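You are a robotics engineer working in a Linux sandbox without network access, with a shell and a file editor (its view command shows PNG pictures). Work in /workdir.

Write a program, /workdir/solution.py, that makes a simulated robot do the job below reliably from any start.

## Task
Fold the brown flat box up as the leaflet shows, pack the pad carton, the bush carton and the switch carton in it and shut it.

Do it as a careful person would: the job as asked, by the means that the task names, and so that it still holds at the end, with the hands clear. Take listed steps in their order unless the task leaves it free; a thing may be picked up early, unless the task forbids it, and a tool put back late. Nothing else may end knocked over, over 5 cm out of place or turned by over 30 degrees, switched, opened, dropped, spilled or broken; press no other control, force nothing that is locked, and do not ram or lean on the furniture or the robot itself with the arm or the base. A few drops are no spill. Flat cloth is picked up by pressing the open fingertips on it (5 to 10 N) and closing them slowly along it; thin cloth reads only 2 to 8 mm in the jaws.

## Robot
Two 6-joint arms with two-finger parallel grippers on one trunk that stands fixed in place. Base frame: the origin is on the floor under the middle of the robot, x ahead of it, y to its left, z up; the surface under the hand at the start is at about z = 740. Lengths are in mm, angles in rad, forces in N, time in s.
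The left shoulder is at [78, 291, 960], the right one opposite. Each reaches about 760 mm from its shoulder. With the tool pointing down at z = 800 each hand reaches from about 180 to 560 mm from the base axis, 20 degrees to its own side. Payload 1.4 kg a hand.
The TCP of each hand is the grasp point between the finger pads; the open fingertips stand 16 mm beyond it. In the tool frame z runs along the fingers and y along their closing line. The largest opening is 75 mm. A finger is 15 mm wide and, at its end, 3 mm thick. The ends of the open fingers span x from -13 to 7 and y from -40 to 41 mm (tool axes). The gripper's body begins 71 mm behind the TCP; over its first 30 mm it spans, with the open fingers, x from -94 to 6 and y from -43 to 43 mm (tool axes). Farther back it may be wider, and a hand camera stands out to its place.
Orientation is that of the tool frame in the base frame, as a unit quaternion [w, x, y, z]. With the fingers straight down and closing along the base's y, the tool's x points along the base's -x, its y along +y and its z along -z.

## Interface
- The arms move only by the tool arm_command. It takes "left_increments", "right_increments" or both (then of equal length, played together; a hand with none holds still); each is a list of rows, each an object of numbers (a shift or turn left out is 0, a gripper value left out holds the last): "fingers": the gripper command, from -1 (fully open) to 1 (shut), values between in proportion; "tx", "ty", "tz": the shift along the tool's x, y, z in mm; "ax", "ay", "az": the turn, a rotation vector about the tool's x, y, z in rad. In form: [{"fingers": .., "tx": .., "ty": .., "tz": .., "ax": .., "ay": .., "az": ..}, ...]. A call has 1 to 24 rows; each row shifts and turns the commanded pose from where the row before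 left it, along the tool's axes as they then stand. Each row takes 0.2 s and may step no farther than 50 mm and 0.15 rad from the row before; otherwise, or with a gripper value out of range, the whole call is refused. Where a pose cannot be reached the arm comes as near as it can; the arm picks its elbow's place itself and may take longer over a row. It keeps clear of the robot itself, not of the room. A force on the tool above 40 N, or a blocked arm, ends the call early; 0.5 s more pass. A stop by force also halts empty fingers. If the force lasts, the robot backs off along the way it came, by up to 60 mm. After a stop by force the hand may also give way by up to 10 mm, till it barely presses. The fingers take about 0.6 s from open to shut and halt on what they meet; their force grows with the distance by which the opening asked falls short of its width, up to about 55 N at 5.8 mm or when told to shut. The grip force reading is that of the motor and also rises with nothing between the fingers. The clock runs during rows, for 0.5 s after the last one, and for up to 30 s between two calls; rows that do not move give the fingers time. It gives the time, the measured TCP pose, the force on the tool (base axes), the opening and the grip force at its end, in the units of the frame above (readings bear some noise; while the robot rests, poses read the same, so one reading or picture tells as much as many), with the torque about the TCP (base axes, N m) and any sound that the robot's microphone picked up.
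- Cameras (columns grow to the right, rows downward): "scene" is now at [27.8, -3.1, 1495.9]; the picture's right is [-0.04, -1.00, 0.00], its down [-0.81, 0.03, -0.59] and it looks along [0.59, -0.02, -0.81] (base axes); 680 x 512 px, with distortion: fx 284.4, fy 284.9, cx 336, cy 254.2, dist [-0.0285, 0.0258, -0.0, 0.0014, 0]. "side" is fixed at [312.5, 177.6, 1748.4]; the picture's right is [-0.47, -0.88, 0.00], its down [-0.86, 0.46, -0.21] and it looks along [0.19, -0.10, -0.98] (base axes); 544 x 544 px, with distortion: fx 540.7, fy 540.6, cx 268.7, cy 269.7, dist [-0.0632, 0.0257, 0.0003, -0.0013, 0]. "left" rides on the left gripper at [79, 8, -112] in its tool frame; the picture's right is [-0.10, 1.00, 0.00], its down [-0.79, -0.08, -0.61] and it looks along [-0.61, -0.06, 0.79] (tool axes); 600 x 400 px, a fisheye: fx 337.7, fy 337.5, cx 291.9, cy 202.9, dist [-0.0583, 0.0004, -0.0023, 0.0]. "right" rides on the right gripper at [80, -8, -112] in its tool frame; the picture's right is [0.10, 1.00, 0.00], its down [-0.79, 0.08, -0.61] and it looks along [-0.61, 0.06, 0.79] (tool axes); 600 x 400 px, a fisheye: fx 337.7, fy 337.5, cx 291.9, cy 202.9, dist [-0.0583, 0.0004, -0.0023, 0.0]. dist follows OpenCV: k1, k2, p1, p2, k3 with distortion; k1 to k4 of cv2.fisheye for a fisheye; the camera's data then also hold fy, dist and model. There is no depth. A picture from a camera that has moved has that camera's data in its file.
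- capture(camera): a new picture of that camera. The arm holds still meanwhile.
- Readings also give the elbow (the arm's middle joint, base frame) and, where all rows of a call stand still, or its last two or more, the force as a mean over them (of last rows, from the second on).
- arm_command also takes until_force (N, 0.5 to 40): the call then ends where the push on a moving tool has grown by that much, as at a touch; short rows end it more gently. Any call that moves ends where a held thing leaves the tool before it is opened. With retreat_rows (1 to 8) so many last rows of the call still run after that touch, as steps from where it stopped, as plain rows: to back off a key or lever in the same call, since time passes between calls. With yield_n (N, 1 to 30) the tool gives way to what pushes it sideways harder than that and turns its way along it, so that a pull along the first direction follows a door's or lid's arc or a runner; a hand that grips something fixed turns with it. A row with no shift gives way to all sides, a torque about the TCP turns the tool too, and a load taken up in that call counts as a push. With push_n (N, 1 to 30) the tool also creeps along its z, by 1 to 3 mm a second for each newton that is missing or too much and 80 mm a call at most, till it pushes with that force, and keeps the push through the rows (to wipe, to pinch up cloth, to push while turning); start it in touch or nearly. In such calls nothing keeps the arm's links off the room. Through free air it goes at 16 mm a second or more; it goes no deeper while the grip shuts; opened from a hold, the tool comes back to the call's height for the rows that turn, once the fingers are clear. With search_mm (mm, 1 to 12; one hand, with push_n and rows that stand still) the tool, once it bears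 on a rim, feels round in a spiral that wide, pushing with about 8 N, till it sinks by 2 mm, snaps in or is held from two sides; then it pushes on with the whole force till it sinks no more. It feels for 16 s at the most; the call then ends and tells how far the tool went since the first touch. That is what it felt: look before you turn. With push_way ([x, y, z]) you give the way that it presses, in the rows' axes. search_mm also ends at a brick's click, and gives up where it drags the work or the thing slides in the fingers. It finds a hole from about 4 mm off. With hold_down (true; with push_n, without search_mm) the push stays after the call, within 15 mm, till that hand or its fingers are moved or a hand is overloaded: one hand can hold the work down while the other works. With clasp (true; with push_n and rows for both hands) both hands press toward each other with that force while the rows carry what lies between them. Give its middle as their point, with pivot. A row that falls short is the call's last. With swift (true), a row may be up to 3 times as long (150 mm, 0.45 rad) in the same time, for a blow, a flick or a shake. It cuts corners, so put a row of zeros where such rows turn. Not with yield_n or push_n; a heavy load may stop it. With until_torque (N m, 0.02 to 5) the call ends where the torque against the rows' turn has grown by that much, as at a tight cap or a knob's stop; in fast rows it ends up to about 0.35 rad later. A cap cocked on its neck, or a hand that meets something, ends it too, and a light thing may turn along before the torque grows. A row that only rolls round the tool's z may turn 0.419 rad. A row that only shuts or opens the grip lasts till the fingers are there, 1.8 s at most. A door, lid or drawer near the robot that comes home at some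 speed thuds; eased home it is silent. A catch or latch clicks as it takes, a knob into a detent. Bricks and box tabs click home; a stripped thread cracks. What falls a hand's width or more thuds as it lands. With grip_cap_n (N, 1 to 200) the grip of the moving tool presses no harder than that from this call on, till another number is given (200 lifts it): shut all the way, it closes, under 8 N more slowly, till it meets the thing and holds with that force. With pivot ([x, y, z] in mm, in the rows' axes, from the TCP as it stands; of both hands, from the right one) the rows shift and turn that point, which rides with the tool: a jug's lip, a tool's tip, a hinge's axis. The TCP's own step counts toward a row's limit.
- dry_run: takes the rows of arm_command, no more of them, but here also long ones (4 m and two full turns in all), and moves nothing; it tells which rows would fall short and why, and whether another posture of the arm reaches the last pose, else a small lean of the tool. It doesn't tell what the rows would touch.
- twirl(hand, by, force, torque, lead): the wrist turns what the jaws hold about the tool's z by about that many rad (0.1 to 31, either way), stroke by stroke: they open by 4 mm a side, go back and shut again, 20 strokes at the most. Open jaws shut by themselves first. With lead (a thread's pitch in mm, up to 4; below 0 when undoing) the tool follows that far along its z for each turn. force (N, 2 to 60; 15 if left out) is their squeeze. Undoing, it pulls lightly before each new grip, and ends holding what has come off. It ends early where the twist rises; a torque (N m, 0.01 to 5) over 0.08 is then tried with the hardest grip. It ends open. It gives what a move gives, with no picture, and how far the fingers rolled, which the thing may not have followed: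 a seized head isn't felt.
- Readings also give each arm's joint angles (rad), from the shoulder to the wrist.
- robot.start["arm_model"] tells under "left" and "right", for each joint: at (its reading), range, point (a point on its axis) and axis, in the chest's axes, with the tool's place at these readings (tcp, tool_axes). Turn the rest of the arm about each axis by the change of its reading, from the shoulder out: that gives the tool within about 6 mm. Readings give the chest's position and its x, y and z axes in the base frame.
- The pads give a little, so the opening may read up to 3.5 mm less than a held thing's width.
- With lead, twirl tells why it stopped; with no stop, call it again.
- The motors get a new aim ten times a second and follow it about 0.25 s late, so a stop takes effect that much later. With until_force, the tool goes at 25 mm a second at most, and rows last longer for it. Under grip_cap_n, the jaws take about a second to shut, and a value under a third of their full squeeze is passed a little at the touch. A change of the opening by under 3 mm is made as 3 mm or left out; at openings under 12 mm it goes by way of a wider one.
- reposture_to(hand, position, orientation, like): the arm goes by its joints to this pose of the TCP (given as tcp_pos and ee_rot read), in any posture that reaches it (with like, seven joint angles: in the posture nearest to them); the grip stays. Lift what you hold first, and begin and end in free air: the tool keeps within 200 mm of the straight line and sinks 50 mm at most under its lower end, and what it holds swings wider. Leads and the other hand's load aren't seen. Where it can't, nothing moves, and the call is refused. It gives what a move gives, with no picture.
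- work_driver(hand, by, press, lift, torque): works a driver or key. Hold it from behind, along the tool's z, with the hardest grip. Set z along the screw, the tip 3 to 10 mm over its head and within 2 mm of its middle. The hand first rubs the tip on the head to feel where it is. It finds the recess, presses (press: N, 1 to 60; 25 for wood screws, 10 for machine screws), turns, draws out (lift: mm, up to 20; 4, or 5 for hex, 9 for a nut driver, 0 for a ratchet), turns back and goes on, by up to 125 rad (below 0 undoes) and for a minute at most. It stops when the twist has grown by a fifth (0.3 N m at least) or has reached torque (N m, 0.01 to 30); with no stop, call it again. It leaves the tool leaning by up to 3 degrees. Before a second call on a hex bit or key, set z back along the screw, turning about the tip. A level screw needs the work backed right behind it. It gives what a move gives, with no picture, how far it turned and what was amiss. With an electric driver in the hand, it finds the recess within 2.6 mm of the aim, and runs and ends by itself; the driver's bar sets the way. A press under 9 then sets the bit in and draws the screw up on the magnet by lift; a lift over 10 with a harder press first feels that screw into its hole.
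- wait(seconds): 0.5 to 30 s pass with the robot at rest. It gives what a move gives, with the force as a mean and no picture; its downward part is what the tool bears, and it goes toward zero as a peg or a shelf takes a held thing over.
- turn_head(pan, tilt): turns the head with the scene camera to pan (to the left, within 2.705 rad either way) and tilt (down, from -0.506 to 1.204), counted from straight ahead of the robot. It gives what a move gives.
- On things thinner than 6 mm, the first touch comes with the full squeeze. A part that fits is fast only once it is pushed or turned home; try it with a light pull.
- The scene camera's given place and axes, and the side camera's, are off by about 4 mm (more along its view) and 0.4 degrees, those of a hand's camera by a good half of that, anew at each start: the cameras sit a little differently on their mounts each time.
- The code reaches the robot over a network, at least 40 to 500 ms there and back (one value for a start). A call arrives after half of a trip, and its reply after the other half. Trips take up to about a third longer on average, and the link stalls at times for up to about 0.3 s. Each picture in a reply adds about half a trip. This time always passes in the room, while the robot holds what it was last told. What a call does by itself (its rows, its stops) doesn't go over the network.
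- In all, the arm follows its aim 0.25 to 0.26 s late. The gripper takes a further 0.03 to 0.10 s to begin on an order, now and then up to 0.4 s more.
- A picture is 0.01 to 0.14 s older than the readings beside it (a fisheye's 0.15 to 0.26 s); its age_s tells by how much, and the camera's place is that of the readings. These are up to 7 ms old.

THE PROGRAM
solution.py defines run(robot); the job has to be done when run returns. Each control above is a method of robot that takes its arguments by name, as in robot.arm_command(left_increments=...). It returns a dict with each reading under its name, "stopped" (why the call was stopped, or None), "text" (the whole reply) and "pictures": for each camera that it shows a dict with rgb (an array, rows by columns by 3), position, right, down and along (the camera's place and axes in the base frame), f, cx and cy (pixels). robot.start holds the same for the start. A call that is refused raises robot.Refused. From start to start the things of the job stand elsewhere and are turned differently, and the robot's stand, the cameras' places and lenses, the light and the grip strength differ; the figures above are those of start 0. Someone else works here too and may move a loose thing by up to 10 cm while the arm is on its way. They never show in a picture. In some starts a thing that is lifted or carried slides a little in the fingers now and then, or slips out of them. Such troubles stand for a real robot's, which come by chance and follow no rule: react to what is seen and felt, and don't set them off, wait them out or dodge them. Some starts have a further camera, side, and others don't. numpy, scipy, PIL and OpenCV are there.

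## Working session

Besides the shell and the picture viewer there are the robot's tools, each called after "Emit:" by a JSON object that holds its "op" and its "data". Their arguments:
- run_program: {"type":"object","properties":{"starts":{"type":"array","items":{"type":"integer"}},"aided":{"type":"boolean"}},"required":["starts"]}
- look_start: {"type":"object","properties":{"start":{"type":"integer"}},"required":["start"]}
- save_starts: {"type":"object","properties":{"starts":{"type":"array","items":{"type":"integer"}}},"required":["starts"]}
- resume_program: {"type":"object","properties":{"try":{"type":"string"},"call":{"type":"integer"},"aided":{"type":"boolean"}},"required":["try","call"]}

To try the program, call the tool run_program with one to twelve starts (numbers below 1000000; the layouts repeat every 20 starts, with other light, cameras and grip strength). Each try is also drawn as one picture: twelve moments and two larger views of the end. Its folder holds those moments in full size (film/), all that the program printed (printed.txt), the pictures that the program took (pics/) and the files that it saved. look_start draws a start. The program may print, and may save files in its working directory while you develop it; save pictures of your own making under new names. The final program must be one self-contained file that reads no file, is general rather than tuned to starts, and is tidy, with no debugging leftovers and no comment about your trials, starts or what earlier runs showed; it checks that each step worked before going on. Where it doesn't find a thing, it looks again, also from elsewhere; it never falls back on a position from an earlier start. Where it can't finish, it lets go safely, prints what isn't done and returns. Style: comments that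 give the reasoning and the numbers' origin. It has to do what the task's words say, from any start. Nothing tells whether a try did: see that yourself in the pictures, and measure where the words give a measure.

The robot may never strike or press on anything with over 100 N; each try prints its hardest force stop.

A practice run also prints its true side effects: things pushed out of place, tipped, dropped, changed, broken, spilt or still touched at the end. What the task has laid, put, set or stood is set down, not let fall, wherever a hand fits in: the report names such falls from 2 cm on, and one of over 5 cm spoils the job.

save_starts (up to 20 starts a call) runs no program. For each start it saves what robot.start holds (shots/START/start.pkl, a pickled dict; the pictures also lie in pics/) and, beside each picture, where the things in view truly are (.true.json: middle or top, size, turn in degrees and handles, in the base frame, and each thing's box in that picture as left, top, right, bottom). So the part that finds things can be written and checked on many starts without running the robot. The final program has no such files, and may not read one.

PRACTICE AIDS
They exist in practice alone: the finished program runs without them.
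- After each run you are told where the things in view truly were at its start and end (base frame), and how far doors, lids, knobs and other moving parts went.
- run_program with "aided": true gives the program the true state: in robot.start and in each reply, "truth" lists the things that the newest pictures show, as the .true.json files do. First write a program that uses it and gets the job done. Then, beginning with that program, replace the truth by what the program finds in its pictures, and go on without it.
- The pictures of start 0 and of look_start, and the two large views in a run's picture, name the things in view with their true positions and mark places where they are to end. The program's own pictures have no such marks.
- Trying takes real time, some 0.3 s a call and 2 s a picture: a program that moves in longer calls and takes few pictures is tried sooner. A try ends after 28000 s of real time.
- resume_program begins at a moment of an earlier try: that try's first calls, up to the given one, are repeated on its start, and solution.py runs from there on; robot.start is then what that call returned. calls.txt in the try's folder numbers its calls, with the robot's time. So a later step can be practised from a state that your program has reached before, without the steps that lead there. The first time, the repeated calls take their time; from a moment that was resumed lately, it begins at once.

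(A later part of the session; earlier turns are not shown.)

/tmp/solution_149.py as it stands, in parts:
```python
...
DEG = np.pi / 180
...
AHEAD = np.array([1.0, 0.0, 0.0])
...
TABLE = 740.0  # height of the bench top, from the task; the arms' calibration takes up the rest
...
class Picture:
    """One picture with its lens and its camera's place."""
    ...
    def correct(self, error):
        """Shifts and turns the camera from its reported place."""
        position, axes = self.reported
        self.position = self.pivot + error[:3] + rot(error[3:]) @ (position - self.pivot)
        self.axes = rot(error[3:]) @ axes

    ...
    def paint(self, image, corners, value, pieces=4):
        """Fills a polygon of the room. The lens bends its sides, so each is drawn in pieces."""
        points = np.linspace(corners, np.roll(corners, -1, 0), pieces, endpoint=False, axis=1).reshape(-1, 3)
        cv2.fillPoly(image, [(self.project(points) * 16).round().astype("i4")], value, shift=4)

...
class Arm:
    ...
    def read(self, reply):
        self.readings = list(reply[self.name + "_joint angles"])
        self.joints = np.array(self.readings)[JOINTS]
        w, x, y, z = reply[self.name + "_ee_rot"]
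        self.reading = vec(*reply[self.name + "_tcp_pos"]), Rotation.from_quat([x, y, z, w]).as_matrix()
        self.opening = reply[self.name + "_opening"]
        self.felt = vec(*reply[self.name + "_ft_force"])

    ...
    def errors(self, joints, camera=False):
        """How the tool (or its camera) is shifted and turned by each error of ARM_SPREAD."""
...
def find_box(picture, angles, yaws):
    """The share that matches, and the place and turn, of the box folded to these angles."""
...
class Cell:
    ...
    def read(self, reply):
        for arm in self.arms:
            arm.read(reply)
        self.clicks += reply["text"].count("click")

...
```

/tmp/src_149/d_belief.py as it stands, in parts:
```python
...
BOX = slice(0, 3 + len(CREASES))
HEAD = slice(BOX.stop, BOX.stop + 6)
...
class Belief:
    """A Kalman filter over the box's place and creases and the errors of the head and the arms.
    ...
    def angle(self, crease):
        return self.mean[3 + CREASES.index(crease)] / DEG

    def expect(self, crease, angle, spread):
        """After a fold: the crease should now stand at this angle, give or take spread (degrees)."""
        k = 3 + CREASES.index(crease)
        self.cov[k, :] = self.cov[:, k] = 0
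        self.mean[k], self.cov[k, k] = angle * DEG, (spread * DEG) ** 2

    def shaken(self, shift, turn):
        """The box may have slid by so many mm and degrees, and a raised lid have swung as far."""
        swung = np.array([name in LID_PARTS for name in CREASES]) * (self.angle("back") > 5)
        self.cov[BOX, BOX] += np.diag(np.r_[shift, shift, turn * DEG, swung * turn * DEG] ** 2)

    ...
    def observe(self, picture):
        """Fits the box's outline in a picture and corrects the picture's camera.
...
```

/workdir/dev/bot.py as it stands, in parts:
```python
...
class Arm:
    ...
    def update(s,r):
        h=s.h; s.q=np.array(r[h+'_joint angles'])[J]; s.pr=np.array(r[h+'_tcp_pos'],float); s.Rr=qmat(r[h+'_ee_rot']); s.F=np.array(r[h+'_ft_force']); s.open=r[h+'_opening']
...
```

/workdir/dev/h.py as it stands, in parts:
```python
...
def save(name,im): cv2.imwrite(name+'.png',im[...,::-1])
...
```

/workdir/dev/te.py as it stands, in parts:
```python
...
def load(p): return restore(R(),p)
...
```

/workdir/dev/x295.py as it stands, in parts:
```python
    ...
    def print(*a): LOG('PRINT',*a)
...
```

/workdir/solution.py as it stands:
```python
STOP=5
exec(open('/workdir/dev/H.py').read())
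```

Emit:
{"op": "run_program", "data": {"starts": [1072,1066], "aided": true}}

```text
start 1072: the program ran to its end; ended at 229 s after 152 calls; force stops 0; side effects: none; picture: runs/150_start1072/film.png
truly, at the start (base frame, mm): brown flat box middle [466.0, -64.0, 741.0], turned 13.0 degrees; pad carton middle [497.0, 339.0, 748.0], turned -63.0 degrees; brown flat box inside top [466.0, -62.0, 743.0], turned 13.0 degrees; bush carton middle [436.0, -369.0, 750.0], turned 81.0 degrees; switch carton middle [304.0, -413.0, 751.0], turned -15.0 degrees; brown flat box left lid wing middle [310.0, 98.0, 741.0], turned to 0.0 degrees (shut 90.0, open 0.0); brown flat box left front ear middle [364.0, -187.0, 741.0], turned to -0.0 degrees (shut 90.0, open 0.0); brown flat box left back ear middle [321.0, 2.0, 741.0], turned to 0.0 degrees (shut 90.0, open 0.0); brown flat box left side middle [342.0, -92.0, 741.0], turned to 0.0 degrees (shut 90.0, open 0.0); brown flat box lid middle [424.0, 120.0, 741.0], turned to 0.0 degrees (shut 90.0, open 0.0); brown flat box back wall middle [444.0, 31.0, 741.0], turned to -0.0 degrees (shut 90.0, open 0.0); brown flat box wall top middle [494.0, -187.0, 741.0], turned to -0.0 degrees (shut 90.0, open 0.0); brown flat box front wall middle [488.0, -159.0, 741.0], turned to -0.0 degrees (shut 90.0, open 0.0); brown flat box inner wall middle [500.0, -215.0, 741.0], turned to -0.0 degrees (shut 90.0, open 0.0); brown flat box lid flap middle [404.0, 206.0, 741.0], turned to 0.0 degrees (shut 90.0, open 0.0); brown flat box right lid wing middle [536.0, 149.0, 741.0], turned to 0.0 degrees (shut 90.0, open 0.0)
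truly, at the end (base frame, mm): brown flat box middle [326.0, -30.0, 742.0], turned 0.0 degrees; pad carton middle [493.0, 367.0, 748.0], turned -63.0 degrees; brown flat box inside top [326.0, -29.0, 743.0], turned 0.0 degrees; bush carton middle [436.0, -369.0, 750.0], turned 81.0 degrees; switch carton middle [304.0, -413.0, 751.0], turned -15.0 degrees; brown flat box lid flap middle [325.0, 246.0, 742.0], turned to -0.0 degrees (shut 90.0, open 0.0); brown flat box inner wall middle [327.0, -185.0, 742.0], turned to 0.2 degrees (shut 90.0, open 0.0); brown flat box wall top middle [326.0, -156.0, 742.0], turned to -0.2 degrees (shut 90.0, open 0.0); brown flat box lid middle [326.0, 159.0, 742.0], turned to -0.1 degrees (shut 90.0, open 0.0); brown flat box left lid wing middle [209.0, 162.0, 742.0], turned to 0.1 degrees (shut 90.0, open 0.0); brown flat box front wall middle [326.0, -128.0, 742.0], turned to 0.0 degrees (shut 90.0, open 0.0); brown flat box left front ear middle [199.0, -128.0, 742.0], turned to 0.0 degrees (shut 90.0, open 0.0); brown flat box right lid wing middle [442.0, 162.0, 742.0], turned to 0.0 degrees (shut 90.0, open 0.0); brown flat box right front ear middle [445.0, -120.0, 769.0], turned to -42.0 degrees (shut 90.0, open 0.0); brown flat box back wall middle [326.0, 67.0, 742.0], turned to 0.1 degrees (shut 90.0, open 0.0); brown flat box left back ear middle [199.0, 66.0, 742.0], turned to 0.1 degrees (shut 90.0, open 0.0)
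truly, parts that move: brown flat box left lid wing turns from 90 (shut) to 0 (open) degrees: 0 at the start, 0 to 0.1 on the way, 0.1 at the end; brown flat box left front ear turns from 90 (shut) to 0 (open) degrees: -0 at the start, -0 to -0 on the way, 0 at the end; brown flat box left back ear turns from 90 (shut) to 0 (open) degrees: 0 at the start, 0 to 0.1 on the way, 0.1 at the end; brown flat box left side turns from 90 (shut) to 0 (open) degrees: 0 at the start, 0 to 0 on the way, 0 at the end; brown flat box lid turns from 90 (shut) to 0 (open) degrees: 0 at the start, -0.1 to 0 on the way, -0.1 at the end; brown flat box back wall turns from 90 (shut) to 0 (open) degrees: -0 at the start, -0 to 0.1 on the way, 0.1 at the end; brown flat box wall top turns from 90 (shut) to 0 (open) degrees: -0 at the start, -0.2 to -0 on the way, -0.2 at the end; brown flat box front wall turns from 90 (shut) to 0 (open) degrees: -0 at the start, -0 to 0.1 on the way, 0 at the end

start 1066: the program ran to its end; ended at 203 s after 128 calls; force stops 0; side effects: none; picture: runs/150_start1066/film.png
truly, at the start (base frame, mm): brown flat box middle [304.0, -101.0, 741.0], turned 169.0 degrees; pad carton middle [391.0, 236.0, 748.0], turned -143.0 degrees; brown flat box inside top [304.0, -103.0, 743.0], turned 169.0 degrees; bush carton middle [342.0, -546.0, 750.0], turned 17.0 degrees; switch carton middle [470.0, -445.0, 751.0], turned 177.0 degrees; brown flat box front wall middle [323.0, -6.0, 741.0], turned to -0.0 degrees (shut 90.0, open 0.0); brown flat box wall top middle [329.0, 23.0, 741.0], turned to -0.0 degrees (shut 90.0, open 0.0); brown flat box inner wall middle [334.0, 50.0, 741.0], turned to -0.0 degrees (shut 90.0,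 open 0.0); brown flat box right front ear middle [198.0, 19.0, 741.0], turned to -0.0 degrees (shut 90.0, open 0.0); brown flat box right side middle [179.0, -76.0, 741.0], turned to 0.0 degrees (shut 90.0, open 0.0); brown flat box left front ear middle [448.0, -30.0, 741.0], turned to -0.0 degrees (shut 90.0, open 0.0); brown flat box back wall middle [285.0, -197.0, 741.0], turned to -0.0 degrees (shut 90.0, open 0.0); brown flat box left side middle [429.0, -126.0, 741.0], turned to 0.0 degrees (shut 90.0, open 0.0); brown flat box right back ear middle [161.0, -171.0, 741.0], turned to 0.0 degrees (shut 90.0, open 0.0); brown flat box lid flap middle [250.0, -373.0, 741.0], turned to 0.0 degrees (shut 90.0, open 0.0); brown flat box left back ear middle [410.0, -221.0, 741.0], turned to 0.0 degrees (shut 90.0, open 0.0)
truly, at the end (base frame, mm): brown flat box middle [333.0, 21.0, 741.0], turned -180.0 degrees; pad carton middle [391.0, 290.0, 748.0], turned -143.0 degrees; brown flat box inside top [333.0, 20.0, 743.0], turned -180.0 degrees; bush carton middle [342.0, -546.0, 750.0], turned 17.0 degrees; switch carton middle [470.0, -445.0, 751.0], turned 177.0 degrees; brown flat box lid flap middle [335.0, -255.0, 741.0], turned to 0.0 degrees (shut 90.0, open 0.0); brown flat box inner wall middle [332.0, 176.0, 742.0], turned to 0.1 degrees (shut 90.0, open 0.0); brown flat box lid middle [334.0, -168.0, 742.0], turned to -0.1 degrees (shut 90.0, open 0.0); brown flat box right lid wing middle [218.0, -172.0, 742.0], turned to 0.0 degrees (shut 90.0, open 0.0); brown flat box wall top middle [332.0, 148.0, 742.0], turned to -0.1 degrees (shut 90.0, open 0.0); brown flat box left lid wing middle [451.0, -170.0, 742.0], turned to 0.2 degrees (shut 90.0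, open 0.0); brown flat box front wall middle [333.0, 119.0, 742.0], turned to 0.0 degrees (shut 90.0, open 0.0); brown flat box right front ear middle [206.0, 118.0, 742.0], turned to 0.1 degrees (shut 90.0, open 0.0); brown flat box left front ear middle [442.0, 119.0, 767.0], turned to -13.2 degrees (shut 90.0, open 0.0); brown flat box back wall middle [334.0, -76.0, 742.0], turned to 0.0 degrees (shut 90.0, open 0.0); brown flat box right back ear middle [207.0, -76.0, 742.0], turned to 0.1 degrees (shut 90.0, open 0.0)
truly, parts that move: brown flat box front wall turns from 90 (shut) to 0 (open) degrees: -0 at the start, -0 to 0.1 on the way, 0 at the end; brown flat box wall top turns from 90 (shut) to 0 (open) degrees: -0 at the start, -0.1 to -0 on the way, -0.1 at the end; brown flat box inner wall turns from 90 (shut) to 0 (open) degrees: -0 at the start, -0 to 0.1 on the way, 0.1 at the end; brown flat box right front ear turns from 90 (shut) to 0 (open) degrees: -0 at the start, -0 to 0.1 on the way, 0.1 at the end; brown flat box right side turns from 90 (shut) to 0 (open) degrees: 0 at the start, 0 to 0.1 on the way, 0.1 at the end; brown flat box left front ear turns from 90 (shut) to 0 (open) degrees: -0 at the start, -28.9 to 0.1 on the way, -13.2 at the end; brown flat box back wall turns from 90 (shut) to 0 (open) degrees: -0 at the start, -0 to 0.2 on the way, 0 at the end; brown flat box left side turns from 90 (shut) to 0 (open) degrees: 0 at the start, 0 to 147.1 on the way, 87.5 at the end
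```

```bash
cd /workdir && cp /tmp/solution_149.py solution.py; sed -n '/^== 4/,$p' runs/150_start1072/log.txt | cut -c1-150 | tail -48; echo; sed -n '/^== 4/,$p' runs/150_start1066/log.txt | cut -c1-150 | tail -44; grep -n "def resting_angles" -A22 src/*.py
```

```text
press:100 b e[-3,1,0] o50 L76 F[-2,-2,23] #107 box [328, -30, 741] 1.0 t0 
lift:149 f e[6,-3,0] o51 L43 F[2,-1,4] #108 
lift:154 f e[0,0,-2] o51 L34 F[6,1,0] #109 
lift:154 f e[0,0,-3] o51 L33 F[6,1,-1] #110 
lift:154 f e[0,0,-2] o51 L33 F[8,1,-2] #111 
lift:154 f e[0,-1,-4] o51 L32 F[9,0,-1] #112 
lift:154 f e[0,-1,-3] o51 L32 F[6,0,-2] #113 s+=3
lift:154 f e[0,0,-1] o51 L32 F[5,0,-2] #114 s+=5
lift:163 f e[-2,0,-2] o50 L5 F[2,-1,0] #115 s+=1
flick:177 f e[2,0,2] o50 L21 F[0,0,8] #116 
lift:149 f e[1,-1,0] o51 L62 F[4,-2,4] #117 
lift:154 f e[2,-1,-8] o51 L58 F[9,0,-2] #118 
lift:154 f e[1,-1,-4] o51 L58 F[8,-1,-2] #119 s+=8
lift:154 f e[0,-1,-1] o51 L57 F[10,-1,-3] #120 s+=11
lift:154 f e[-1,-3,-1] o51 L69 F[10,-1,0] #121 box [327, -30, 741] 0.0 t0 s+=24
lift:154 f e[1,-3,-4] o51 L78 F[11,-1,0] #122 box [326, -30, 741] 0.0 t0 s+=34
lift:154 f e[-1,-3,-1] o51 L79 F[10,-1,1] #123 s+=39
lift:163 f e[-1,-1,-5] o50 L2 F[-4,-1,1] #124 s+=12
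fold_side:94 f e[-1,-2,-4] o50 L2 F[-4,-1,1] #125 
overfold_side:50 f e[-2,-4,-3] o51 L40 F[10,0,2] #126 
overfold_side:54 f e[0,-4,-9] o51 L40 F[9,1,-1] #127 s+=23
overfold_side:54 f e[4,-6,-8] o51 L44 F[11,0,-1] #128 s+=38
overfold_side:54 f e[6,-7,-5] o51 L45 F[9,0,0] #129 s+=55
overfold_side:54 f e[-4,-7,-1] o51 L39 F[3,-2,3] #130 s+=88
overfold_side:61 f e[-6,-1,-7] o51 L41 F[6,2,2] #131 s+=114
overfold_side:61 f e[-6,-1,-9] o51 L37 F[7,1,3] #132 s+=135
overfold_side:61 f e[3,-1,-3] o51 L37 F[6,-1,4] #133 e++=-2 e+-=-2
overfold_side:65 f e[4,0,-4] o51 L47 F[3,-1,6] #134 s+=136 e++=-4 e+-=-4
overfold_side:65 f e[5,0,-3] o51 L59 F[4,-1,9] #135 e++=-6 e+-=-6
overfold_side:65 f e[5,-1,-4] o51 L69 F[0,-1,12] #136 s+=141 e++=-12 e+-=-12
overfold_side:65 f e[5,-1,-4] o51 L80 F[3,-1,14] #137 s+=142 e++=-16 e+-=-16
overfold_side:65 f e[4,-2,-5] o51 L88 F[4,-2,17] #138 s+=144 e++=-20 e+-=-21
overfold_side:65 f e[5,-2,-4] o51 L95 F[4,0,17] #139 s+=146 e++=-26 e+-=-26
overfold_side:69 f e[-1,-3,-8] o50 L10 F[-2,1,0] #141 s+=95 e++=-42 e+-=-42
leave:105 b e[0,-1,-1] o51 L6 F[-1,0,-1] #142 box [326, -30, 742] 0.0 t0 
sights:192 b e[-2,-1,0] o51 L3 F[-2,0,-1] f e[0,2,-3] o50 L3 F[-2,0,-1] #143 
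   fit p144 271 dbox [ 9.4 -1.3] 0.3
sights:201 b e[2,2,-1] o75 L6 F[-2,2,-1] #145 
sights:203 b e[-1,1,2] o75 L4 F[-3,-1,0] #148 
sights:201 f e[1,-3,-6] o75 L7 F[-3,-2,-1] #149 
sights:203 f e[-1,2,-2] o75 L4 F[-3,3,-2] #152 
   scan {'s+': (98, 95.2)}
   scan {'e++': (-38, -42.0)}
   scan {'e+-': (-38, -42.0)}
   fit p150 270 dbox [ 9.5 -1.5] 0.3
   fit p150 151 dbox [ 8.7 -1.9] 0.1
   fit p150 204 dbox [ 8.6 -1.3] 0.3
== 5 fold up the near side call 152 t 228.9 real 336

fold_side:83 f e[4,1,-2] o0 L3 F[1,1,0] #86 
__init__:91 b e[1,0,-1] o50 L5 F[1,1,1] #87 
flick:170 f e[0,-1,1] o50 L9 F[0,0,2] #88 
   fit p89 113 dbox [-5.2  2.7] 0.3
touch_bench:122 f e[3,-2,2] o50 L19 F[2,-3,6] #91 
press:100 b e[2,0,1] o49 L70 F[1,1,22] #92 box [337, 21, 741] 179.0 t0 
lift:149 f e[-1,0,2] o50 L45 F[-6,0,3] #93 
lift:154 f e[0,-1,0] o50 L32 F[-7,0,0] #94 
lift:154 f e[0,-1,-1] o50 L31 F[-5,-2,-1] #95 s-=2
lift:163 f e[2,-2,0] o50 L4 F[4,-1,0] #96 
flick:177 f e[0,1,2] o50 L20 F[1,-1,7] #97 
lift:149 f e[-1,3,2] o50 L75 F[-10,1,2] #98 
lift:154 f e[-1,0,-2] o50 L60 F[-11,-2,-2] #99 s-=6
lift:154 f e[-2,-1,-5] o51 L71 F[-13,0,-3] #100 box [335, 21, 741] 180.0 t0 s-=15
lift:154 f e[0,-2,-2] o50 L78 F[-12,0,0] #101 box [333, 21, 741] -180.0 t0 s-=33
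lift:163 f e[-1,1,2] o50 L6 F[3,-2,0] #102 s-=13
fold_side:94 f e[-2,0,1] o50 L5 F[-1,2,0] #103 
overfold_side:50 f e[5,-2,0] o50 L39 F[-3,-1,1] #104 
overfold_side:54 f e[2,-2,-5] o50 L40 F[-8,2,-1] #105 s-=25
overfold_side:54 f e[-1,-3,-6] o50 L42 F[-8,0,0] #106 s-=39
overfold_side:54 f e[-3,-4,-2] o50 L38 F[-7,-1,0] #107 s-=57
overfold_side:54 f e[4,-3,-1] o50 L32 F[-6,1,0] #108 s-=84
overfold_side:61 f e[3,3,-1] o50 L40 F[-5,2,2] #109 s-=102
overfold_side:61 f e[7,3,-3] o50 L35 F[-5,3,1] #110 s-=129
overfold_side:61 f e[2,3,0] o50 L35 F[-4,1,2] #111 s-=135
overfold_side:65 f e[2,3,0] o50 L52 F[-4,0,8] #112 s-=137 e-+=-3 e--=-3
overfold_side:65 f e[1,4,1] o50 L66 F[-5,1,9] #113 s-=139 e-+=-8 e--=-8
overfold_side:65 f e[2,5,0] o50 L78 F[-6,1,11] #114 s-=142 e-+=-14 e--=-14
overfold_side:65 f e[3,4,0] o50 L88 F[-4,1,13] #115 s-=143 e-+=-18 e--=-18
overfold_side:69 f e[3,-1,-4] o50 L10 F[0,0,0] #117 s-=88 e-+=-13 e--=-13
leave:105 b e[1,1,1] o50 L6 F[0,-1,-1] #118 
sights:192 f e[3,3,-2] o50 L4 F[0,1,-1] b e[4,-1,0] o50 L4 F[2,-2,-1] #119 
   fit p120 323 dbox [-3.5  4.3] 0.7 e--:-17/-13
sights:201 f e[1,-2,0] o75 L6 F[1,-3,-1] #121 
sights:203 f e[5,1,-2] o75 L4 F[2,2,-2] #124 
sights:201 b e[1,2,-1] o74 L7 F[3,3,-1] #125 
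sights:203 b e[4,1,-1] o74 L3 F[4,-1,-2] #128 
   scan {'s-': (90, 87.5)}
   scan {'e-+': (-14, -13.1)}
   scan {'e--': (-14, -13.2)}
   fit p126 325 dbox [-3.7  4.5] 0.7
   fit p126 226 dbox [-3.9  3.6] 0.6
   fit p126 187 dbox [-3.6  4.1] 0.7
== 5 fold up the near side call 128 t 202.5 real 293
src/c_box.py:43:def resting_angles(creases):
src/c_box.py-44-    """The angles in which a crease, or a chain of them, may be found."""
src/c_box.py-45-    if creases == STRIP:  # the top is too narrow to tell its two creases apart
src/c_box.py-46-        return [(wall, bent, bent) for wall in range(0, 91, 6) for bent in range(0, 91, 6)]
src/c_box.py-47-    if creases == COVER:  # the back wall rises first, till it stands at its ears
src/c_box.py-48-        totals = np.r_[0:160:4, 160:183:2]
src/c_box.py-49-        backs = np.interp(totals, (0, 66, 100, 150, 165), (0, 40, 52, 84, 88))
src/c_box.py-50-        return np.c_[backs, totals - backs]
src/c_box.py-51-    # Only the ears bend far backward. It is near square that the last degrees count.
src/c_box.py-52-    return np.r_[-56 if creases[0][0] == "ear" else -8:70:6, 70:112:2][:, None]
src/c_box.py-53-
src/c_box.py-54-
src/c_box.py-55-def lineage(name):
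src/c_box.py-56-    return [] if name == "base" else [name] + lineage(PANELS[name][0])
src/c_box.py-57-
src/c_box.py-58-
src/c_box.py-59-LID_PARTS = [name for name in CREASES if "back" in lineage(name)]
src/c_box.py-60-
src/c_box.py-61-
src/c_box.py-62-def anticlockwise(outline):
src/c_box.py-63-    outline = np.array(outline, float)
src/c_box.py-64-    return outline if cv2.contourArea(outline.astype("f4"), True) > 0 else outline[::-1]
src/c_box.py-65-
```

```bash
cd /workdir && cat > solution.py <<'EOF'
from PIL import Image
def run(robot):
    print(robot.start["text"][:1500])
    for cam in ("right", "left", "scene"):
        r = robot.capture(camera=cam)
        for t in r.get("truth", []):
            if "now" in t or t.get("name") == "brown flat box":
                print(cam, t.get("name"), t.get("centre"), t.get("now"))
EOF
grep -n "def card_evidence" -A42 src/*.py | cut -d- -f3- | cut -c1-120; grep -n "def picture" -A16 src/g_cell.py; grep -n "def survey" -A26 src/g_cell.py; grep -n "def back_off" -A22 src/g_cell.py; grep -n "def move" -A44 src/g_cell.py
```

```text
src/c_box.py:187:def card_evidence(shape, picture):
    """For each pixel, whether it shows card and not bench, and steep card and not level, from -1 to 1.

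    Both are scaled by the square millimetres that a pixel covers.
    """
    visible = picture.hidden == 0
    level = (picture.draw(shape) == 1) & visible
    if not level.any():
        return np.zeros((2, *visible.shape))
    card = np.clip((picture.brown - np.median(picture.brown[level]) + 0.07) / 0.04, -1, 1)
    # The light comes from above. The tray's walls show about half as light as level card.
    steep = np.clip((0.66 - picture.light / np.percentile(picture.light[level], 70)) / 0.1, -1, 1)
    area = (np.linalg.norm(shape.origin - picture.position) / picture.focal[0]) ** 2
    return np.array([card, steep * (card > 0)]) * visible * area


def likeness(shape, samples, picture, evidence):
    """How well a shape covers the card in a picture, and how well these of its edge samples show."""
    at, along, out, _ = (part[samples] for part in shape.edges())
    free = np.isinf(shape.covers(picture.position, at + out))
    pixels, normals = image_normals(picture, at[free], along[free])
    seen = picture.shows(pixels)
    # Plain card shows a contrast under 0.08, an edge one of 0.3 or more.
    edges = (np.tanh(picture.contrast(pixels[seen], normals[seen]) / 0.3) - 0.4).sum()
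    drawn = picture.draw(shape)
    return edges + (evidence[0][drawn > 0].sum() + (evidence[1] * (drawn - 1))[drawn > 1].sum()) / 30


135:    def picture(self, arm=None):
136-        """A picture from a hand or else the head, with the known errors of its camera put right."""
137-        camera = arm.name if arm else "scene"
138-        if arm:
139-            self.settle(arm)
140-        reply = self.robot.capture(camera=camera)
141-        self.clicks += reply["text"].count("click")
142-        picture = Picture(reply["pictures"][camera])
143-        if arm:
144-            arm.see_fingers(picture)
145-            picture.block, picture.pivot = ARMS[arm.name], arm.reading[0]
146-            picture.errors = arm.errors(arm.joints, camera=True)
147-        else:
148-            picture.block, picture.pivot = HEAD, picture.position
149-            picture.errors = np.kron(np.eye(2), picture.axes)
150-        picture.correct(picture.errors @ self.belief.mean[picture.block])
151-        if self.bench_edge:  # the floor may be as brown as the card
169:    def survey(self):
170-        """Finds the box with the head, wherever it lies and however far a raised lid has swung."""
171-        belief, picture = self.belief, self.picture()
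172-        belief.shaken(4, 1)
173-        if belief.observe(picture):
174-            return picture
175-        # Shut, the box looks the same from both ends. Once found, it won't have turned round.
176-        yaws = belief.mean[2] + np.arange(-45, 46, 3) * DEG if self.bench_edge else np.arange(0, 360, 3) * DEG
177-        guesses = [belief.mean[BOX][3:].copy()]
178-        if belief.angle("back") > 5:
179-            for angles in resting_angles(COVER)[::3]:
180-                guesses.append(guesses[0].copy())
181-                guesses[-1][[CREASES.index(crease) for crease in COVER]] = angles * DEG
182-        (share, *place), angles = max(((find_box(picture, guess, yaws), guess) for guess in guesses),
183-                                      key=lambda found: found[0])
184-        if share < 0.5:
185-            raise Trouble("the box is not in view")
186-        belief.put(np.r_[place, angles])
187-        belief.observe(picture)
188-        return picture
189-
190-    def sights(self, creases):
191-        """Pictures of these panels from the head and, slantwise from either side, from both hands."""
192-        self.park()
193-        pictures = [self.survey()]
194-        corners = np.vstack([corners for corners, (name, _) in zip(self.belief.shape().panels(), OUTLINES)
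195-                             if name in creases])
125:    def back_off(self):
126-        """Eases both hands where they are, lets go, draws them out along their fingers and parks."""
127-        for arm in self.arms:
128-            at, axes = arm.pose()
129-            here, opening = Step(at, axes, ZERO, speed=60), min(arm.opening + 20, 75)
130-            out = arm.off(here, -60 * axes[:, 2], speed=100)
131-            self.go(arm, here, *[replace(here, opening=opening)] * 2, out,
132-                    arm.off(out, UP * max(0, PARKED[2] - out.at[2])))
133-        self.park()
134-
135-    def picture(self, arm=None):
136-        """A picture from a hand or else the head, with the known errors of its camera put right."""
137-        camera = arm.name if arm else "scene"
138-        if arm:
139-            self.settle(arm)
140-        reply = self.robot.capture(camera=camera)
141-        self.clicks += reply["text"].count("click")
142-        picture = Picture(reply["pictures"][camera])
143-        if arm:
144-            arm.see_fingers(picture)
145-            picture.block, picture.pivot = ARMS[arm.name], arm.reading[0]
146-            picture.errors = arm.errors(arm.joints, camera=True)
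147-        else:
67:    def move(self, paths, tries=10, **options):
68-        """Takes each arm along its steps, two arms step for step together."""
69-        before = [dict(vars(arm)) for arm in paths]
70-        rows, ends = {arm: [] for arm in paths}, []
71-        try:
72-            for steps in zip(*paths.values()):
73-                for arm, step in zip(paths, steps):
74-                    rows[arm] += arm.plan(step)
75-                ends.append(max(map(len, rows.values())))
76-                for some in rows.values():
77-                    some += [{}] * (ends[-1] - len(some))
78-        except Trouble:
79-            for arm, state in zip(paths, before):
80-                vars(arm).update(state)
81-            raise
82-        for first in range(0, ends[-1], 24):
83-            chunk = {arm.name + "_increments": rows[arm][first:first + 24] for arm in paths}
84-            reply = self.robot.arm_command(**chunk, **options)
85-            self.read(reply)
86-            if not reply["stopped"] and "out of reach" not in reply["text"]:
87-                continue
88-            pressing = {arm: [arm.step] for arm in self.arms if arm not in paths and arm.force.any()}
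89-            self.restart(self.arms, reply["stopped"])
90-            if pressing and tries > 0:
91-                self.move(pressing, tries - 1)
92-            # Card that slides between the fingers passes for a thing lost, and card that jolts a hand
93-            # at rest passes for a blow. Both are let pass a few times.
94-            resting = [f"|{arm.name} hand" for arm in self.arms if arm not in paths]
95-            row = re.search(rf"row (\d+).*(held thing left{''.join(resting)})", reply["stopped"] or "")
96-            if not row or tries <= 0:
97-                raise Trouble(reply["stopped"] or "out of reach")
98-            done, cost = np.searchsorted(ends, first + int(row[1])), 1 if "held" in row[2] else 4
99-            return self.move({arm: steps[done:] for arm, steps in paths.items()}, tries - cost, **options)
100-
101-    def go(self, arm, *steps, **options):
102-        self.move({arm: steps}, **options)
103-
104-    def pause(self, seconds):
105-        self.read(self.robot.wait(seconds=seconds))
106-
107-    def settle(self, arm):
108-        """A hand's picture is older than its readings, so the hand has to have come to rest."""
109-        for _ in range(5):
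110-            before = arm.reading[0]
111-            self.pause(0.5)
```

Emit:
{"op": "resume_program", "data": {"try": "149_start1072", "call": 133, "aided": true}}

```text
start 1072: the program ran to its end; ended at 188 s after 3 calls; force stops 0; side effects: kit box is still touched; kit box right side is still touched; picture: runs/151_start1072/film.png
truly, at the start (base frame, mm): brown flat box middle [466.0, -64.0, 741.0], turned 13.0 degrees; pad carton middle [497.0, 339.0, 748.0], turned -63.0 degrees; brown flat box inside top [466.0, -62.0, 743.0], turned 13.0 degrees; bush carton middle [436.0, -369.0, 750.0], turned 81.0 degrees; switch carton middle [304.0, -413.0, 751.0], turned -15.0 degrees; brown flat box left lid wing middle [310.0, 98.0, 741.0], turned to 0.0 degrees (shut 90.0, open 0.0); brown flat box left front ear middle [364.0, -187.0, 741.0], turned to -0.0 degrees (shut 90.0, open 0.0); brown flat box left back ear middle [321.0, 2.0, 741.0], turned to 0.0 degrees (shut 90.0, open 0.0); brown flat box left side middle [342.0, -92.0, 741.0], turned to 0.0 degrees (shut 90.0, open 0.0); brown flat box lid middle [424.0, 120.0, 741.0], turned to 0.0 degrees (shut 90.0, open 0.0); brown flat box back wall middle [444.0, 31.0, 741.0], turned to -0.0 degrees (shut 90.0, open 0.0); brown flat box wall top middle [494.0, -187.0, 741.0], turned to -0.0 degrees (shut 90.0, open 0.0); brown flat box front wall middle [488.0, -159.0, 741.0], turned to -0.0 degrees (shut 90.0, open 0.0); brown flat box inner wall middle [500.0, -215.0, 741.0], turned to -0.0 degrees (shut 90.0, open 0.0); brown flat box lid flap middle [404.0, 206.0, 741.0], turned to 0.0 degrees (shut 90.0, open 0.0); brown flat box right lid wing middle [536.0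, 149.0, 741.0], turned to 0.0 degrees (shut 90.0, open 0.0)
truly, at the end (base frame, mm): brown flat box middle [298.0, -28.0, 741.0], turned -4.0 degrees; pad carton middle [494.0, 368.0, 748.0], turned -63.0 degrees; brown flat box inside top [298.0, -27.0, 743.0], turned -4.0 degrees; bush carton middle [436.0, -369.0, 750.0], turned 81.0 degrees; switch carton middle [304.0, -413.0, 751.0], turned -15.0 degrees; brown flat box right side middle [415.0, -36.0, 761.0], turned to 51.2 degrees (shut 90.0, open 0.0); brown flat box back wall middle [304.0, 69.0, 741.0], turned to -0.0 degrees (shut 90.0, open 0.0); brown flat box right front ear middle [409.0, -133.0, 761.0], turned to 0.0 degrees (shut 90.0, open 0.0); brown flat box left side middle [171.0, -20.0, 741.0], turned to 0.0 degrees (shut 90.0, open 0.0); brown flat box right back ear middle [421.0, 61.0, 761.0], turned to 0.1 degrees (shut 90.0, open 0.0); brown flat box left back ear middle [177.0, 77.0, 742.0], turned to 0.1 degrees (shut 90.0, open 0.0); brown flat box front wall middle [291.0, -125.0, 741.0], turned to 0.0 degrees (shut 90.0, open 0.0); brown flat box lid middle [310.0, 161.0, 742.0], turned to 0.0 degrees (shut 90.0, open 0.0); brown flat box wall top middle [290.0, -154.0, 741.0], turned to -0.2 degrees (shut 90.0, open 0.0); brown flat box inner wall middle [288.0, -182.0, 741.0], turned to 0.2 degrees (shut 90.0, open 0.0); brown flat box left lid wing middle [195.0, 171.0, 742.0], turned to 0.0 degrees (shut 90.0, open 0.0)
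truly, parts that move: brown flat box left lid wing turns from 90 (shut) to 0 (open) degrees: 0 at the start, 0 to 0 on the way, 0 at the end; brown flat box left front ear turns from 90 (shut) to 0 (open) degrees: -0 at the start, -0 to -0 on the way, 0 at the end; brown flat box left back ear turns from 90 (shut) to 0 (open) degrees: 0 at the start, 0 to 0.1 on the way, 0.1 at the end; brown flat box left side turns from 90 (shut) to 0 (open) degrees: 0 at the start, 0 to 0 on the way, 0 at the end; brown flat box lid turns from 90 (shut) to 0 (open) degrees: 0 at the start, -0.1 to 0 on the way, 0 at the end; brown flat box back wall turns from 90 (shut) to 0 (open) degrees: -0 at the start, -0 to 0.1 on the way, -0 at the end; brown flat box wall top turns from 90 (shut) to 0 (open) degrees: -0 at the start, -0.2 to -0 on the way, -0.2 at the end; brown flat box front wall turns from 90 (shut) to 0 (open) degrees: -0 at the start, -0 to 0.1 on the way, 0 at the end
angles: [0.463, 0.749, 0.0, 1.674, 0.593, 1.063, -1.016]
right_elbow: [239.0, -210.8, 1152.8]
right joints allow a turn about the tool's z of: [3.142, -1.047]
chest position: [-0.0, 0.1, 960.0]
chest axes: [[1.0, 0.0, 0.0], [0.0, 1.0, 0.0], [0.0, 0.0, 1.0]]
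head pan, tilt: [0.002, 0.949]
stops so far: 1
stopped in row 1 (right hand): the arm was blocked (hand on something outside); the commanded pose is now the measured one
right brown flat box [301.0, -28.0, 742.0] None
right brown flat box right side [418.0, -35.0, 762.0] 52.4
right brown flat box back wall [306.0, 69.0, 742.0] -0.0
right brown flat box right front ear [412.0, -132.0, 762.0] 0.0
right brown flat box left side [174.0, -21.0, 742.0] 0.0
right brown flat box left back ear [180.0, 75.0, 742.0] 0.1
right brown flat box right back ear [423.0, 62.0, 762.0] 0.1
right brown flat box front wall [295.0, -125.0, 742.0] 0.0
right brown flat box lid [312.0, 161.0, 742.0] -0.0
right brown flat box wall top [294.0, -154.0, 742.0] -0.2
right brown flat box inner wall [292.0, -183.0, 742.0] 0.2
right brown flat box left front ear [169.0, -119.0, 742.0] 0.0
left brown flat box [299.0, -28.0, 741.0] None
left brown flat box right side [416.0, -35.0, 762.0] 51.8
left brown flat box back wall [305.0, 69.0, 741.0] 0.0
left brown flat box right front ear [410.0, -133.0, 762.0] 0.0
left brown flat box left side [172.0, -21.0, 742.0] 0.0
left brown flat box left back ear [178.0, 76.0, 742.0] 0.1
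left brown flat box right back ear [422.0, 61.0, 762.0] 0.1
left brown flat box front wall [293.0, -125.0, 742.0] 0.0
left brown flat box lid [311.0, 161.0, 742.0] 0.0
left brown flat box wall top [291.0, -154.0, 742.0] -0.2
left brown flat box inner wall [290.0, -183.0, 742.0] 0.2
left brown flat box left lid wing [195.0, 171.0, 742.0] 0.0
scene brown flat box [298.0, -28.0, 741.0] None
scene brown flat box right side [416.0, -36.0, 762.0] 51.4
scene brown flat box back wall [305.0, 69.0, 742.0] -0.0
scene brown flat box right front ear [409.0, -133.0, 761.0] 0.0
scene brown flat box left side [171.0, -20.0, 742.0] 0.0
scene brown flat box left back ear [178.0, 77.0, 742.0] 0.1
scene brown flat box right back ear [422.0, 61.0, 761.0] 0.1
scene brown flat box front wall [292.0, -125.0, 742.0] 0.0
scene brown flat box lid [310.0, 161.0, 741.0] 0.0
scene brown flat box wall top [290.0, -154.0, 741.0] -0.2
scene brown flat box inner wall [288.0, -182.0, 742.0] 0.2
scene brown flat box left lid wing [195.0, 171.0, 742.0] 0.0
```

```bash
cd /workdir && cp /tmp/solution_149.py solution.py; sed -n 148,168p src/g_cell.py; grep -n "class Picture" -A22 src/b_camera.py; cat runs/149_start1072/pics/168_left.json | head -c 700; echo; python3 -c "
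from PIL import Image
d='runs/149_start1072/pics/'
names=['165_scene','168_left','173_right','262_scene','265_left','269_right']
W=Image.new('RGB',(1800,800))
for i,n in enumerate(names):
    im=Image.open(d+n+'.png')
    if 'scene' in n: im=im.crop((200,200,500,400)).resize((600,400))
    W.paste(im,((i%3)*600,(i//3)*400))
W.save('/tmp/m1072.png')
"; ls runs/150_start1072/*.pkl | tail -8
```

```text
            picture.block, picture.pivot = HEAD, picture.position
            picture.errors = np.kron(np.eye(2), picture.axes)
        picture.correct(picture.errors @ self.belief.mean[picture.block])
        if self.bench_edge:  # the floor may be as brown as the card
            floor = np.array([(x, y, TABLE) for x, y in ((-300, -500), (3, -500), (3, 500), (-300, 500))])
            picture.paint(picture.hidden, floor + AHEAD * self.bench_edge, 1, 20)
        return picture

    def sees_box(self, arm=None):
        return self.belief.observe(self.picture(arm)) > 0

    def look(self, arm):
        """Checks the box's place from this hand, else from the head. It may have slid meanwhile."""
        picture = self.picture(arm)
        for shift, turn in ((3, 1), (12, 4)):
            self.belief.shaken(shift, turn)
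            if self.belief.observe(picture):
                return
        if not self.sees_box():
            raise Trouble("the box is not where it was")

3:class Picture:
4-    """One picture with its lens and its camera's place."""
5-
6-    def __init__(self, data):
7-        self.rgb = np.asarray(data["rgb"])
8-        self.position = vec(*data["position"])
9-        self.axes = nearest_rotation(np.array([data["right"], data["down"], data["along"]], float).T)
10-        # As reported; and the part of the state that holds this camera's errors, the map from there
11-        # to its shift and turn, and the point that it turns about.
12-        self.reported, self.block, self.errors, self.pivot = (self.position, self.axes), None, None, None
13-        self.focal = vec(data["f"], data.get("fy", data["f"]))
14-        self.centre = vec(data["cx"], data["cy"])
15-        self.dist = vec(*data.get("dist", [0] * 5))
16-        self.fisheye = data.get("model") == "fisheye"
17-        colour = cv2.GaussianBlur(self.rgb.astype("f4"), (0, 0), 0.8)
18-        self.light = colour.mean(-1)
19-        # Red minus blue over the sum: about 0.17 higher on card than on the bench, in light or shade.
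20-        self.brown = (colour[..., 0] - colour[..., 2]) / (colour.sum(-1) + 10)
21-        # The black hands hide things. Card in shade is as dark but browner, and dark lines under
22-        # 5 px are only its cut edges.
23-        dark = self.light < 0.45 * np.percentile(self.light, 85)
24-        black = dark & (self.brown < np.median(np.append(self.brown[dark], 0)) + 0.1)
25-        black = cv2.morphologyEx(black.astype("u1"), cv2.MORPH_OPEN, np.ones((5, 5)))
{"position": [281.9, 109.3, 969.3], "right": [0.7269, 0.6848, 0.0515], "down": [0.2443, -0.328, 0.9126], "along": [0.6418, -0.6508, -0.4057], "f": 337.7, "cx": 291.9, "cy": 202.9, "fy": 337.5, "dist": [-0.0583, 0.0004, -0.0023, 0.0], "model": "fisheye", "age_s": 0.213}
runs/150_start1072/p089.pkl
runs/150_start1072/p098.pkl
runs/150_start1072/p100.pkl
runs/150_start1072/p105.pkl
runs/150_start1072/p144.pkl
runs/150_start1072/p147.pkl
runs/150_start1072/p151.pkl
runs/150_start1072/sight152.pkl
```

View /tmp/m1072.png

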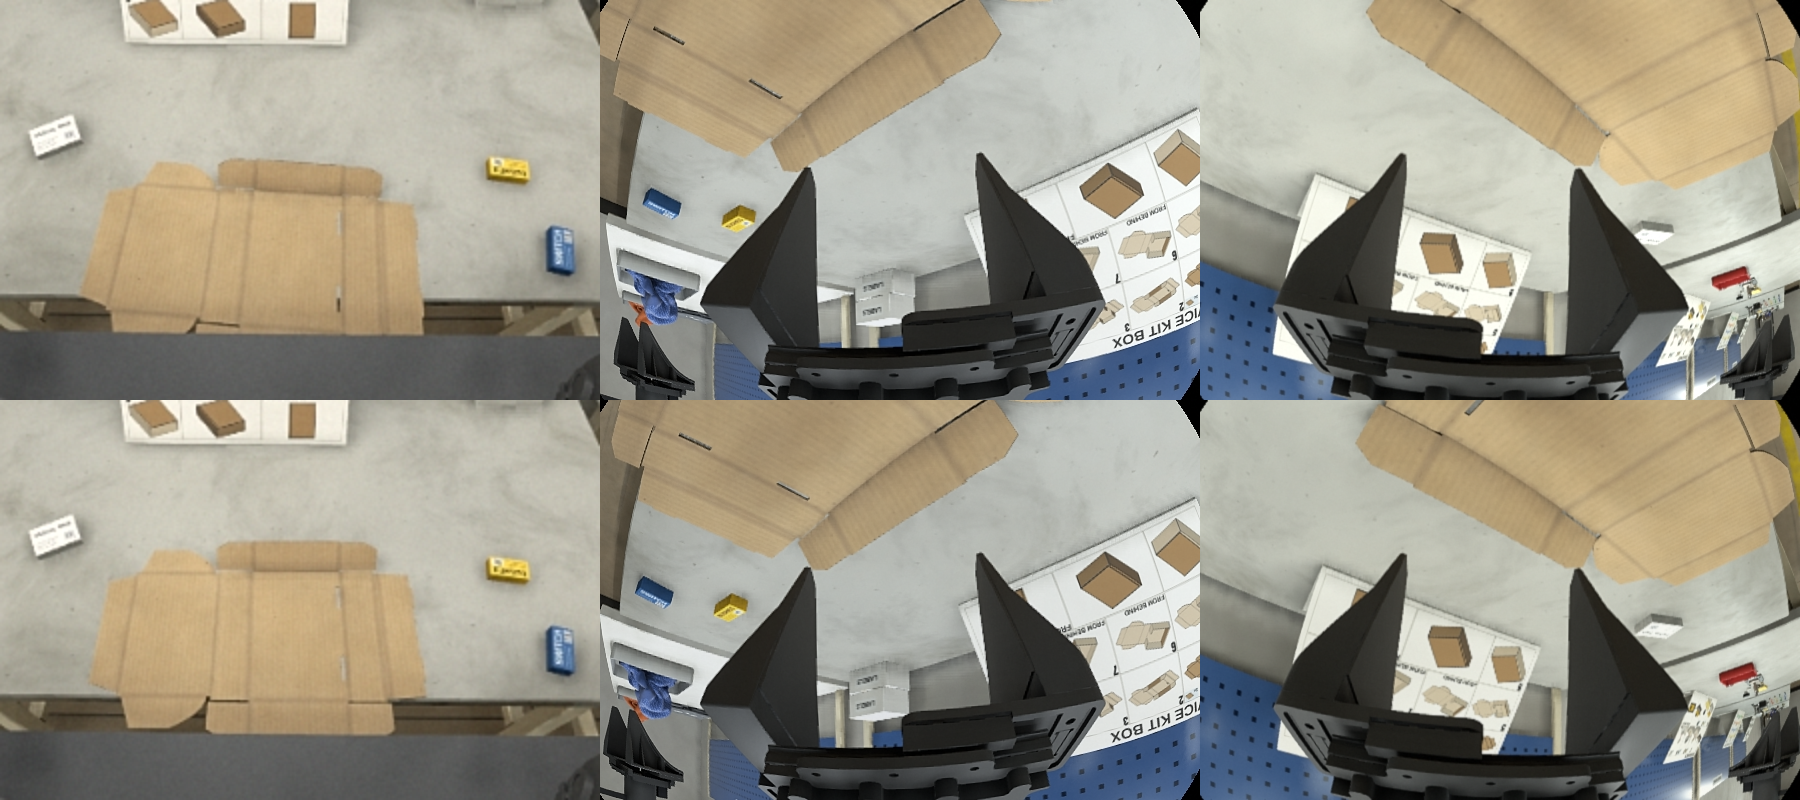

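```bash
cd /workdir && grep -n "def shaken" -A8 src/d_belief.py; sed -n 90,125p src/d_belief.py; cat > /tmp/t1.py <<'EOF'
import pickle, json, copy
exec(open('/tmp/solution_149.py').read())
from PIL import Image
ck=pickle.load(open('runs/150_start1072/ck4.pkl','rb'))
edge=ck['cell']['bench_edge']
def pic(n,b):
    d=json.load(open('runs/149_start1072/pics/%s.json'%n)); d['rgb']=np.array(Image.open('runs/149_start1072/pics/%s.png'%n).convert('RGB'))
    p=Picture(d); p.block,p.pivot=HEAD,p.position; p.errors=np.kron(np.eye(2),p.axes); p.correct(p.errors@b.mean[p.block])
    floor=np.array([(x,y,TABLE) for x,y in ((-300,-500),(3,-500),(3,500),(-300,500))]); p.paint(p.hidden,floor+AHEAD*edge,1,20)
    return p
for n,side in (('165_scene',0),('262_scene',26),('262_scene',0)):
  for pre in (None,(12,3),(25,5)):
    b=Belief(); vars(b).update(copy.deepcopy(ck['belief'])); b.mean[:3]=(336,-31,0)
    b.expect(('side',1),side,8)
    if pre: b.shaken(*pre)
    b.shaken(4,1); p=pic(n,b); r=b.observe(p)
    print(n,side,pre,r,b.mean[:2].round(1),round(b.mean[2]/DEG,1),round(b.angle(('side',1))),end=' | ')
    b.shaken(4,1); p=pic(n,b); r=b.observe(p)
    print(r,b.mean[:2].round(1),round(b.mean[2]/DEG,1),round(b.angle(('side',1))))
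  b=Belief(); vars(b).update(copy.deepcopy(ck['belief'])); b.mean[:3]=(336,-31,0); b.expect(('side',1),side,8)
  print('find',np.round(find_box(pic(n,b),b.mean[BOX][3:].copy(),np.arange(-45,46,3)*DEG),2))
EOF
python3 /tmp/t1.py
```

```text
39:    def shaken(self, shift, turn):
40-        """The box may have slid by so many mm and degrees, and a raised lid have swung as far."""
41-        swung = np.array([name in LID_PARTS for name in CREASES]) * (self.angle("back") > 5)
42-        self.cov[BOX, BOX] += np.diag(np.r_[shift, shift, turn * DEG, swung * turn * DEG] ** 2)
43-
44-    def put(self, values):
45-        """The box was found anew, to within a cell and a step of find_box's search."""
46-        self.cov[:3, :] = self.cov[:, :3] = 0
47-        self.mean[BOX] = values
            gradient = pixel_gradient(picture, points, normals)
            jacobian = -np.c_[gradient, np.cross(points - centre, gradient)] @ to_camera
            jacobian[:, BOX] = shape.motion(points, panels, gradient)
            seen = picture.shows(pixels) & picture.shows(pixels + 3 * normals)
            if seen.sum() < 10:
                break
            doubt = np.sqrt(((jacobian @ cov) * jacobian).sum(1))
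            reach = np.minimum(3 * doubt + 3, limit)
            found, offset = find_edges(picture, pixels, normals, reach)
            jacobian, offset, width = jacobian[found], offset[found], np.maximum(reach[found] / 4, 1)
            change = np.zeros(len(state))
            for _ in range(4):
                # Neighbouring samples share their errors, so each counts as if 1.8 px or more off.
                weight = (1 + ((offset - jacobian @ change) / width) ** 2) ** -2 / (1.8 * width) ** 2
                posterior = information + jacobian.T @ (jacobian * weight[:, None])
                pull = jacobian.T @ (weight * offset) + information @ (prior - state)
                change = np.linalg.solve(posterior, pull)
            state = state + change
        else:
            good = int((np.abs(offset - jacobian @ change) < 1.2).sum())
            if good >= max(15, 0.52 * seen.sum()):
                picture.correct(to_camera @ state)
                self.mean, self.cov = state[:size], np.linalg.inv(posterior)[:size, :size]
                return good
        picture.correct(to_camera @ prior)
        return 0


165_scene 0 None 172 [324.5 -30.8] -1.6 -8 | 193 [315.5 -30.1] -2.9 -3
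165_scene 0 (12, 3) 211 [307.5 -29.5] -3.9 7 | 212 [305.7 -29.3] -4.0 8
165_scene 0 (25, 5) 212 [305.5 -29.2] -3.9 7 | 212 [304.9 -29.2] -4.0 8
find [ 8.00e-01  3.06e+02 -3.00e+01 -5.00e-02]
262_scene 26 None 228 [339.2 -33. ] -0.1 22 | 227 [340.7 -33.6] -0.1 19
262_scene 26 (12, 3) 227 [341.1 -33.9] -0.1 21 | 227 [341.6 -34. ] -0.0 19
262_scene 26 (25, 5) 227 [341.5 -34.1] -0.1 21 | 227 [341.7 -34.1] -0.0 19
find [  0.87 342.   -34.     0.  ]
262_scene 0 None 227 [339.8 -32.6] 0.1 11 | 227 [341.2 -33.3] 0.1 13
262_scene 0 (12, 3) 227 [342.2 -33.5] 0.2 11 | 227 [342.3 -33.6] 0.1 12
262_scene 0 (25, 5) 227 [342.7 -33.6] 0.2 11 | 227 [342.4 -33.7] 0.1 12
find [  0.87 346.   -34.     0.  ]
```

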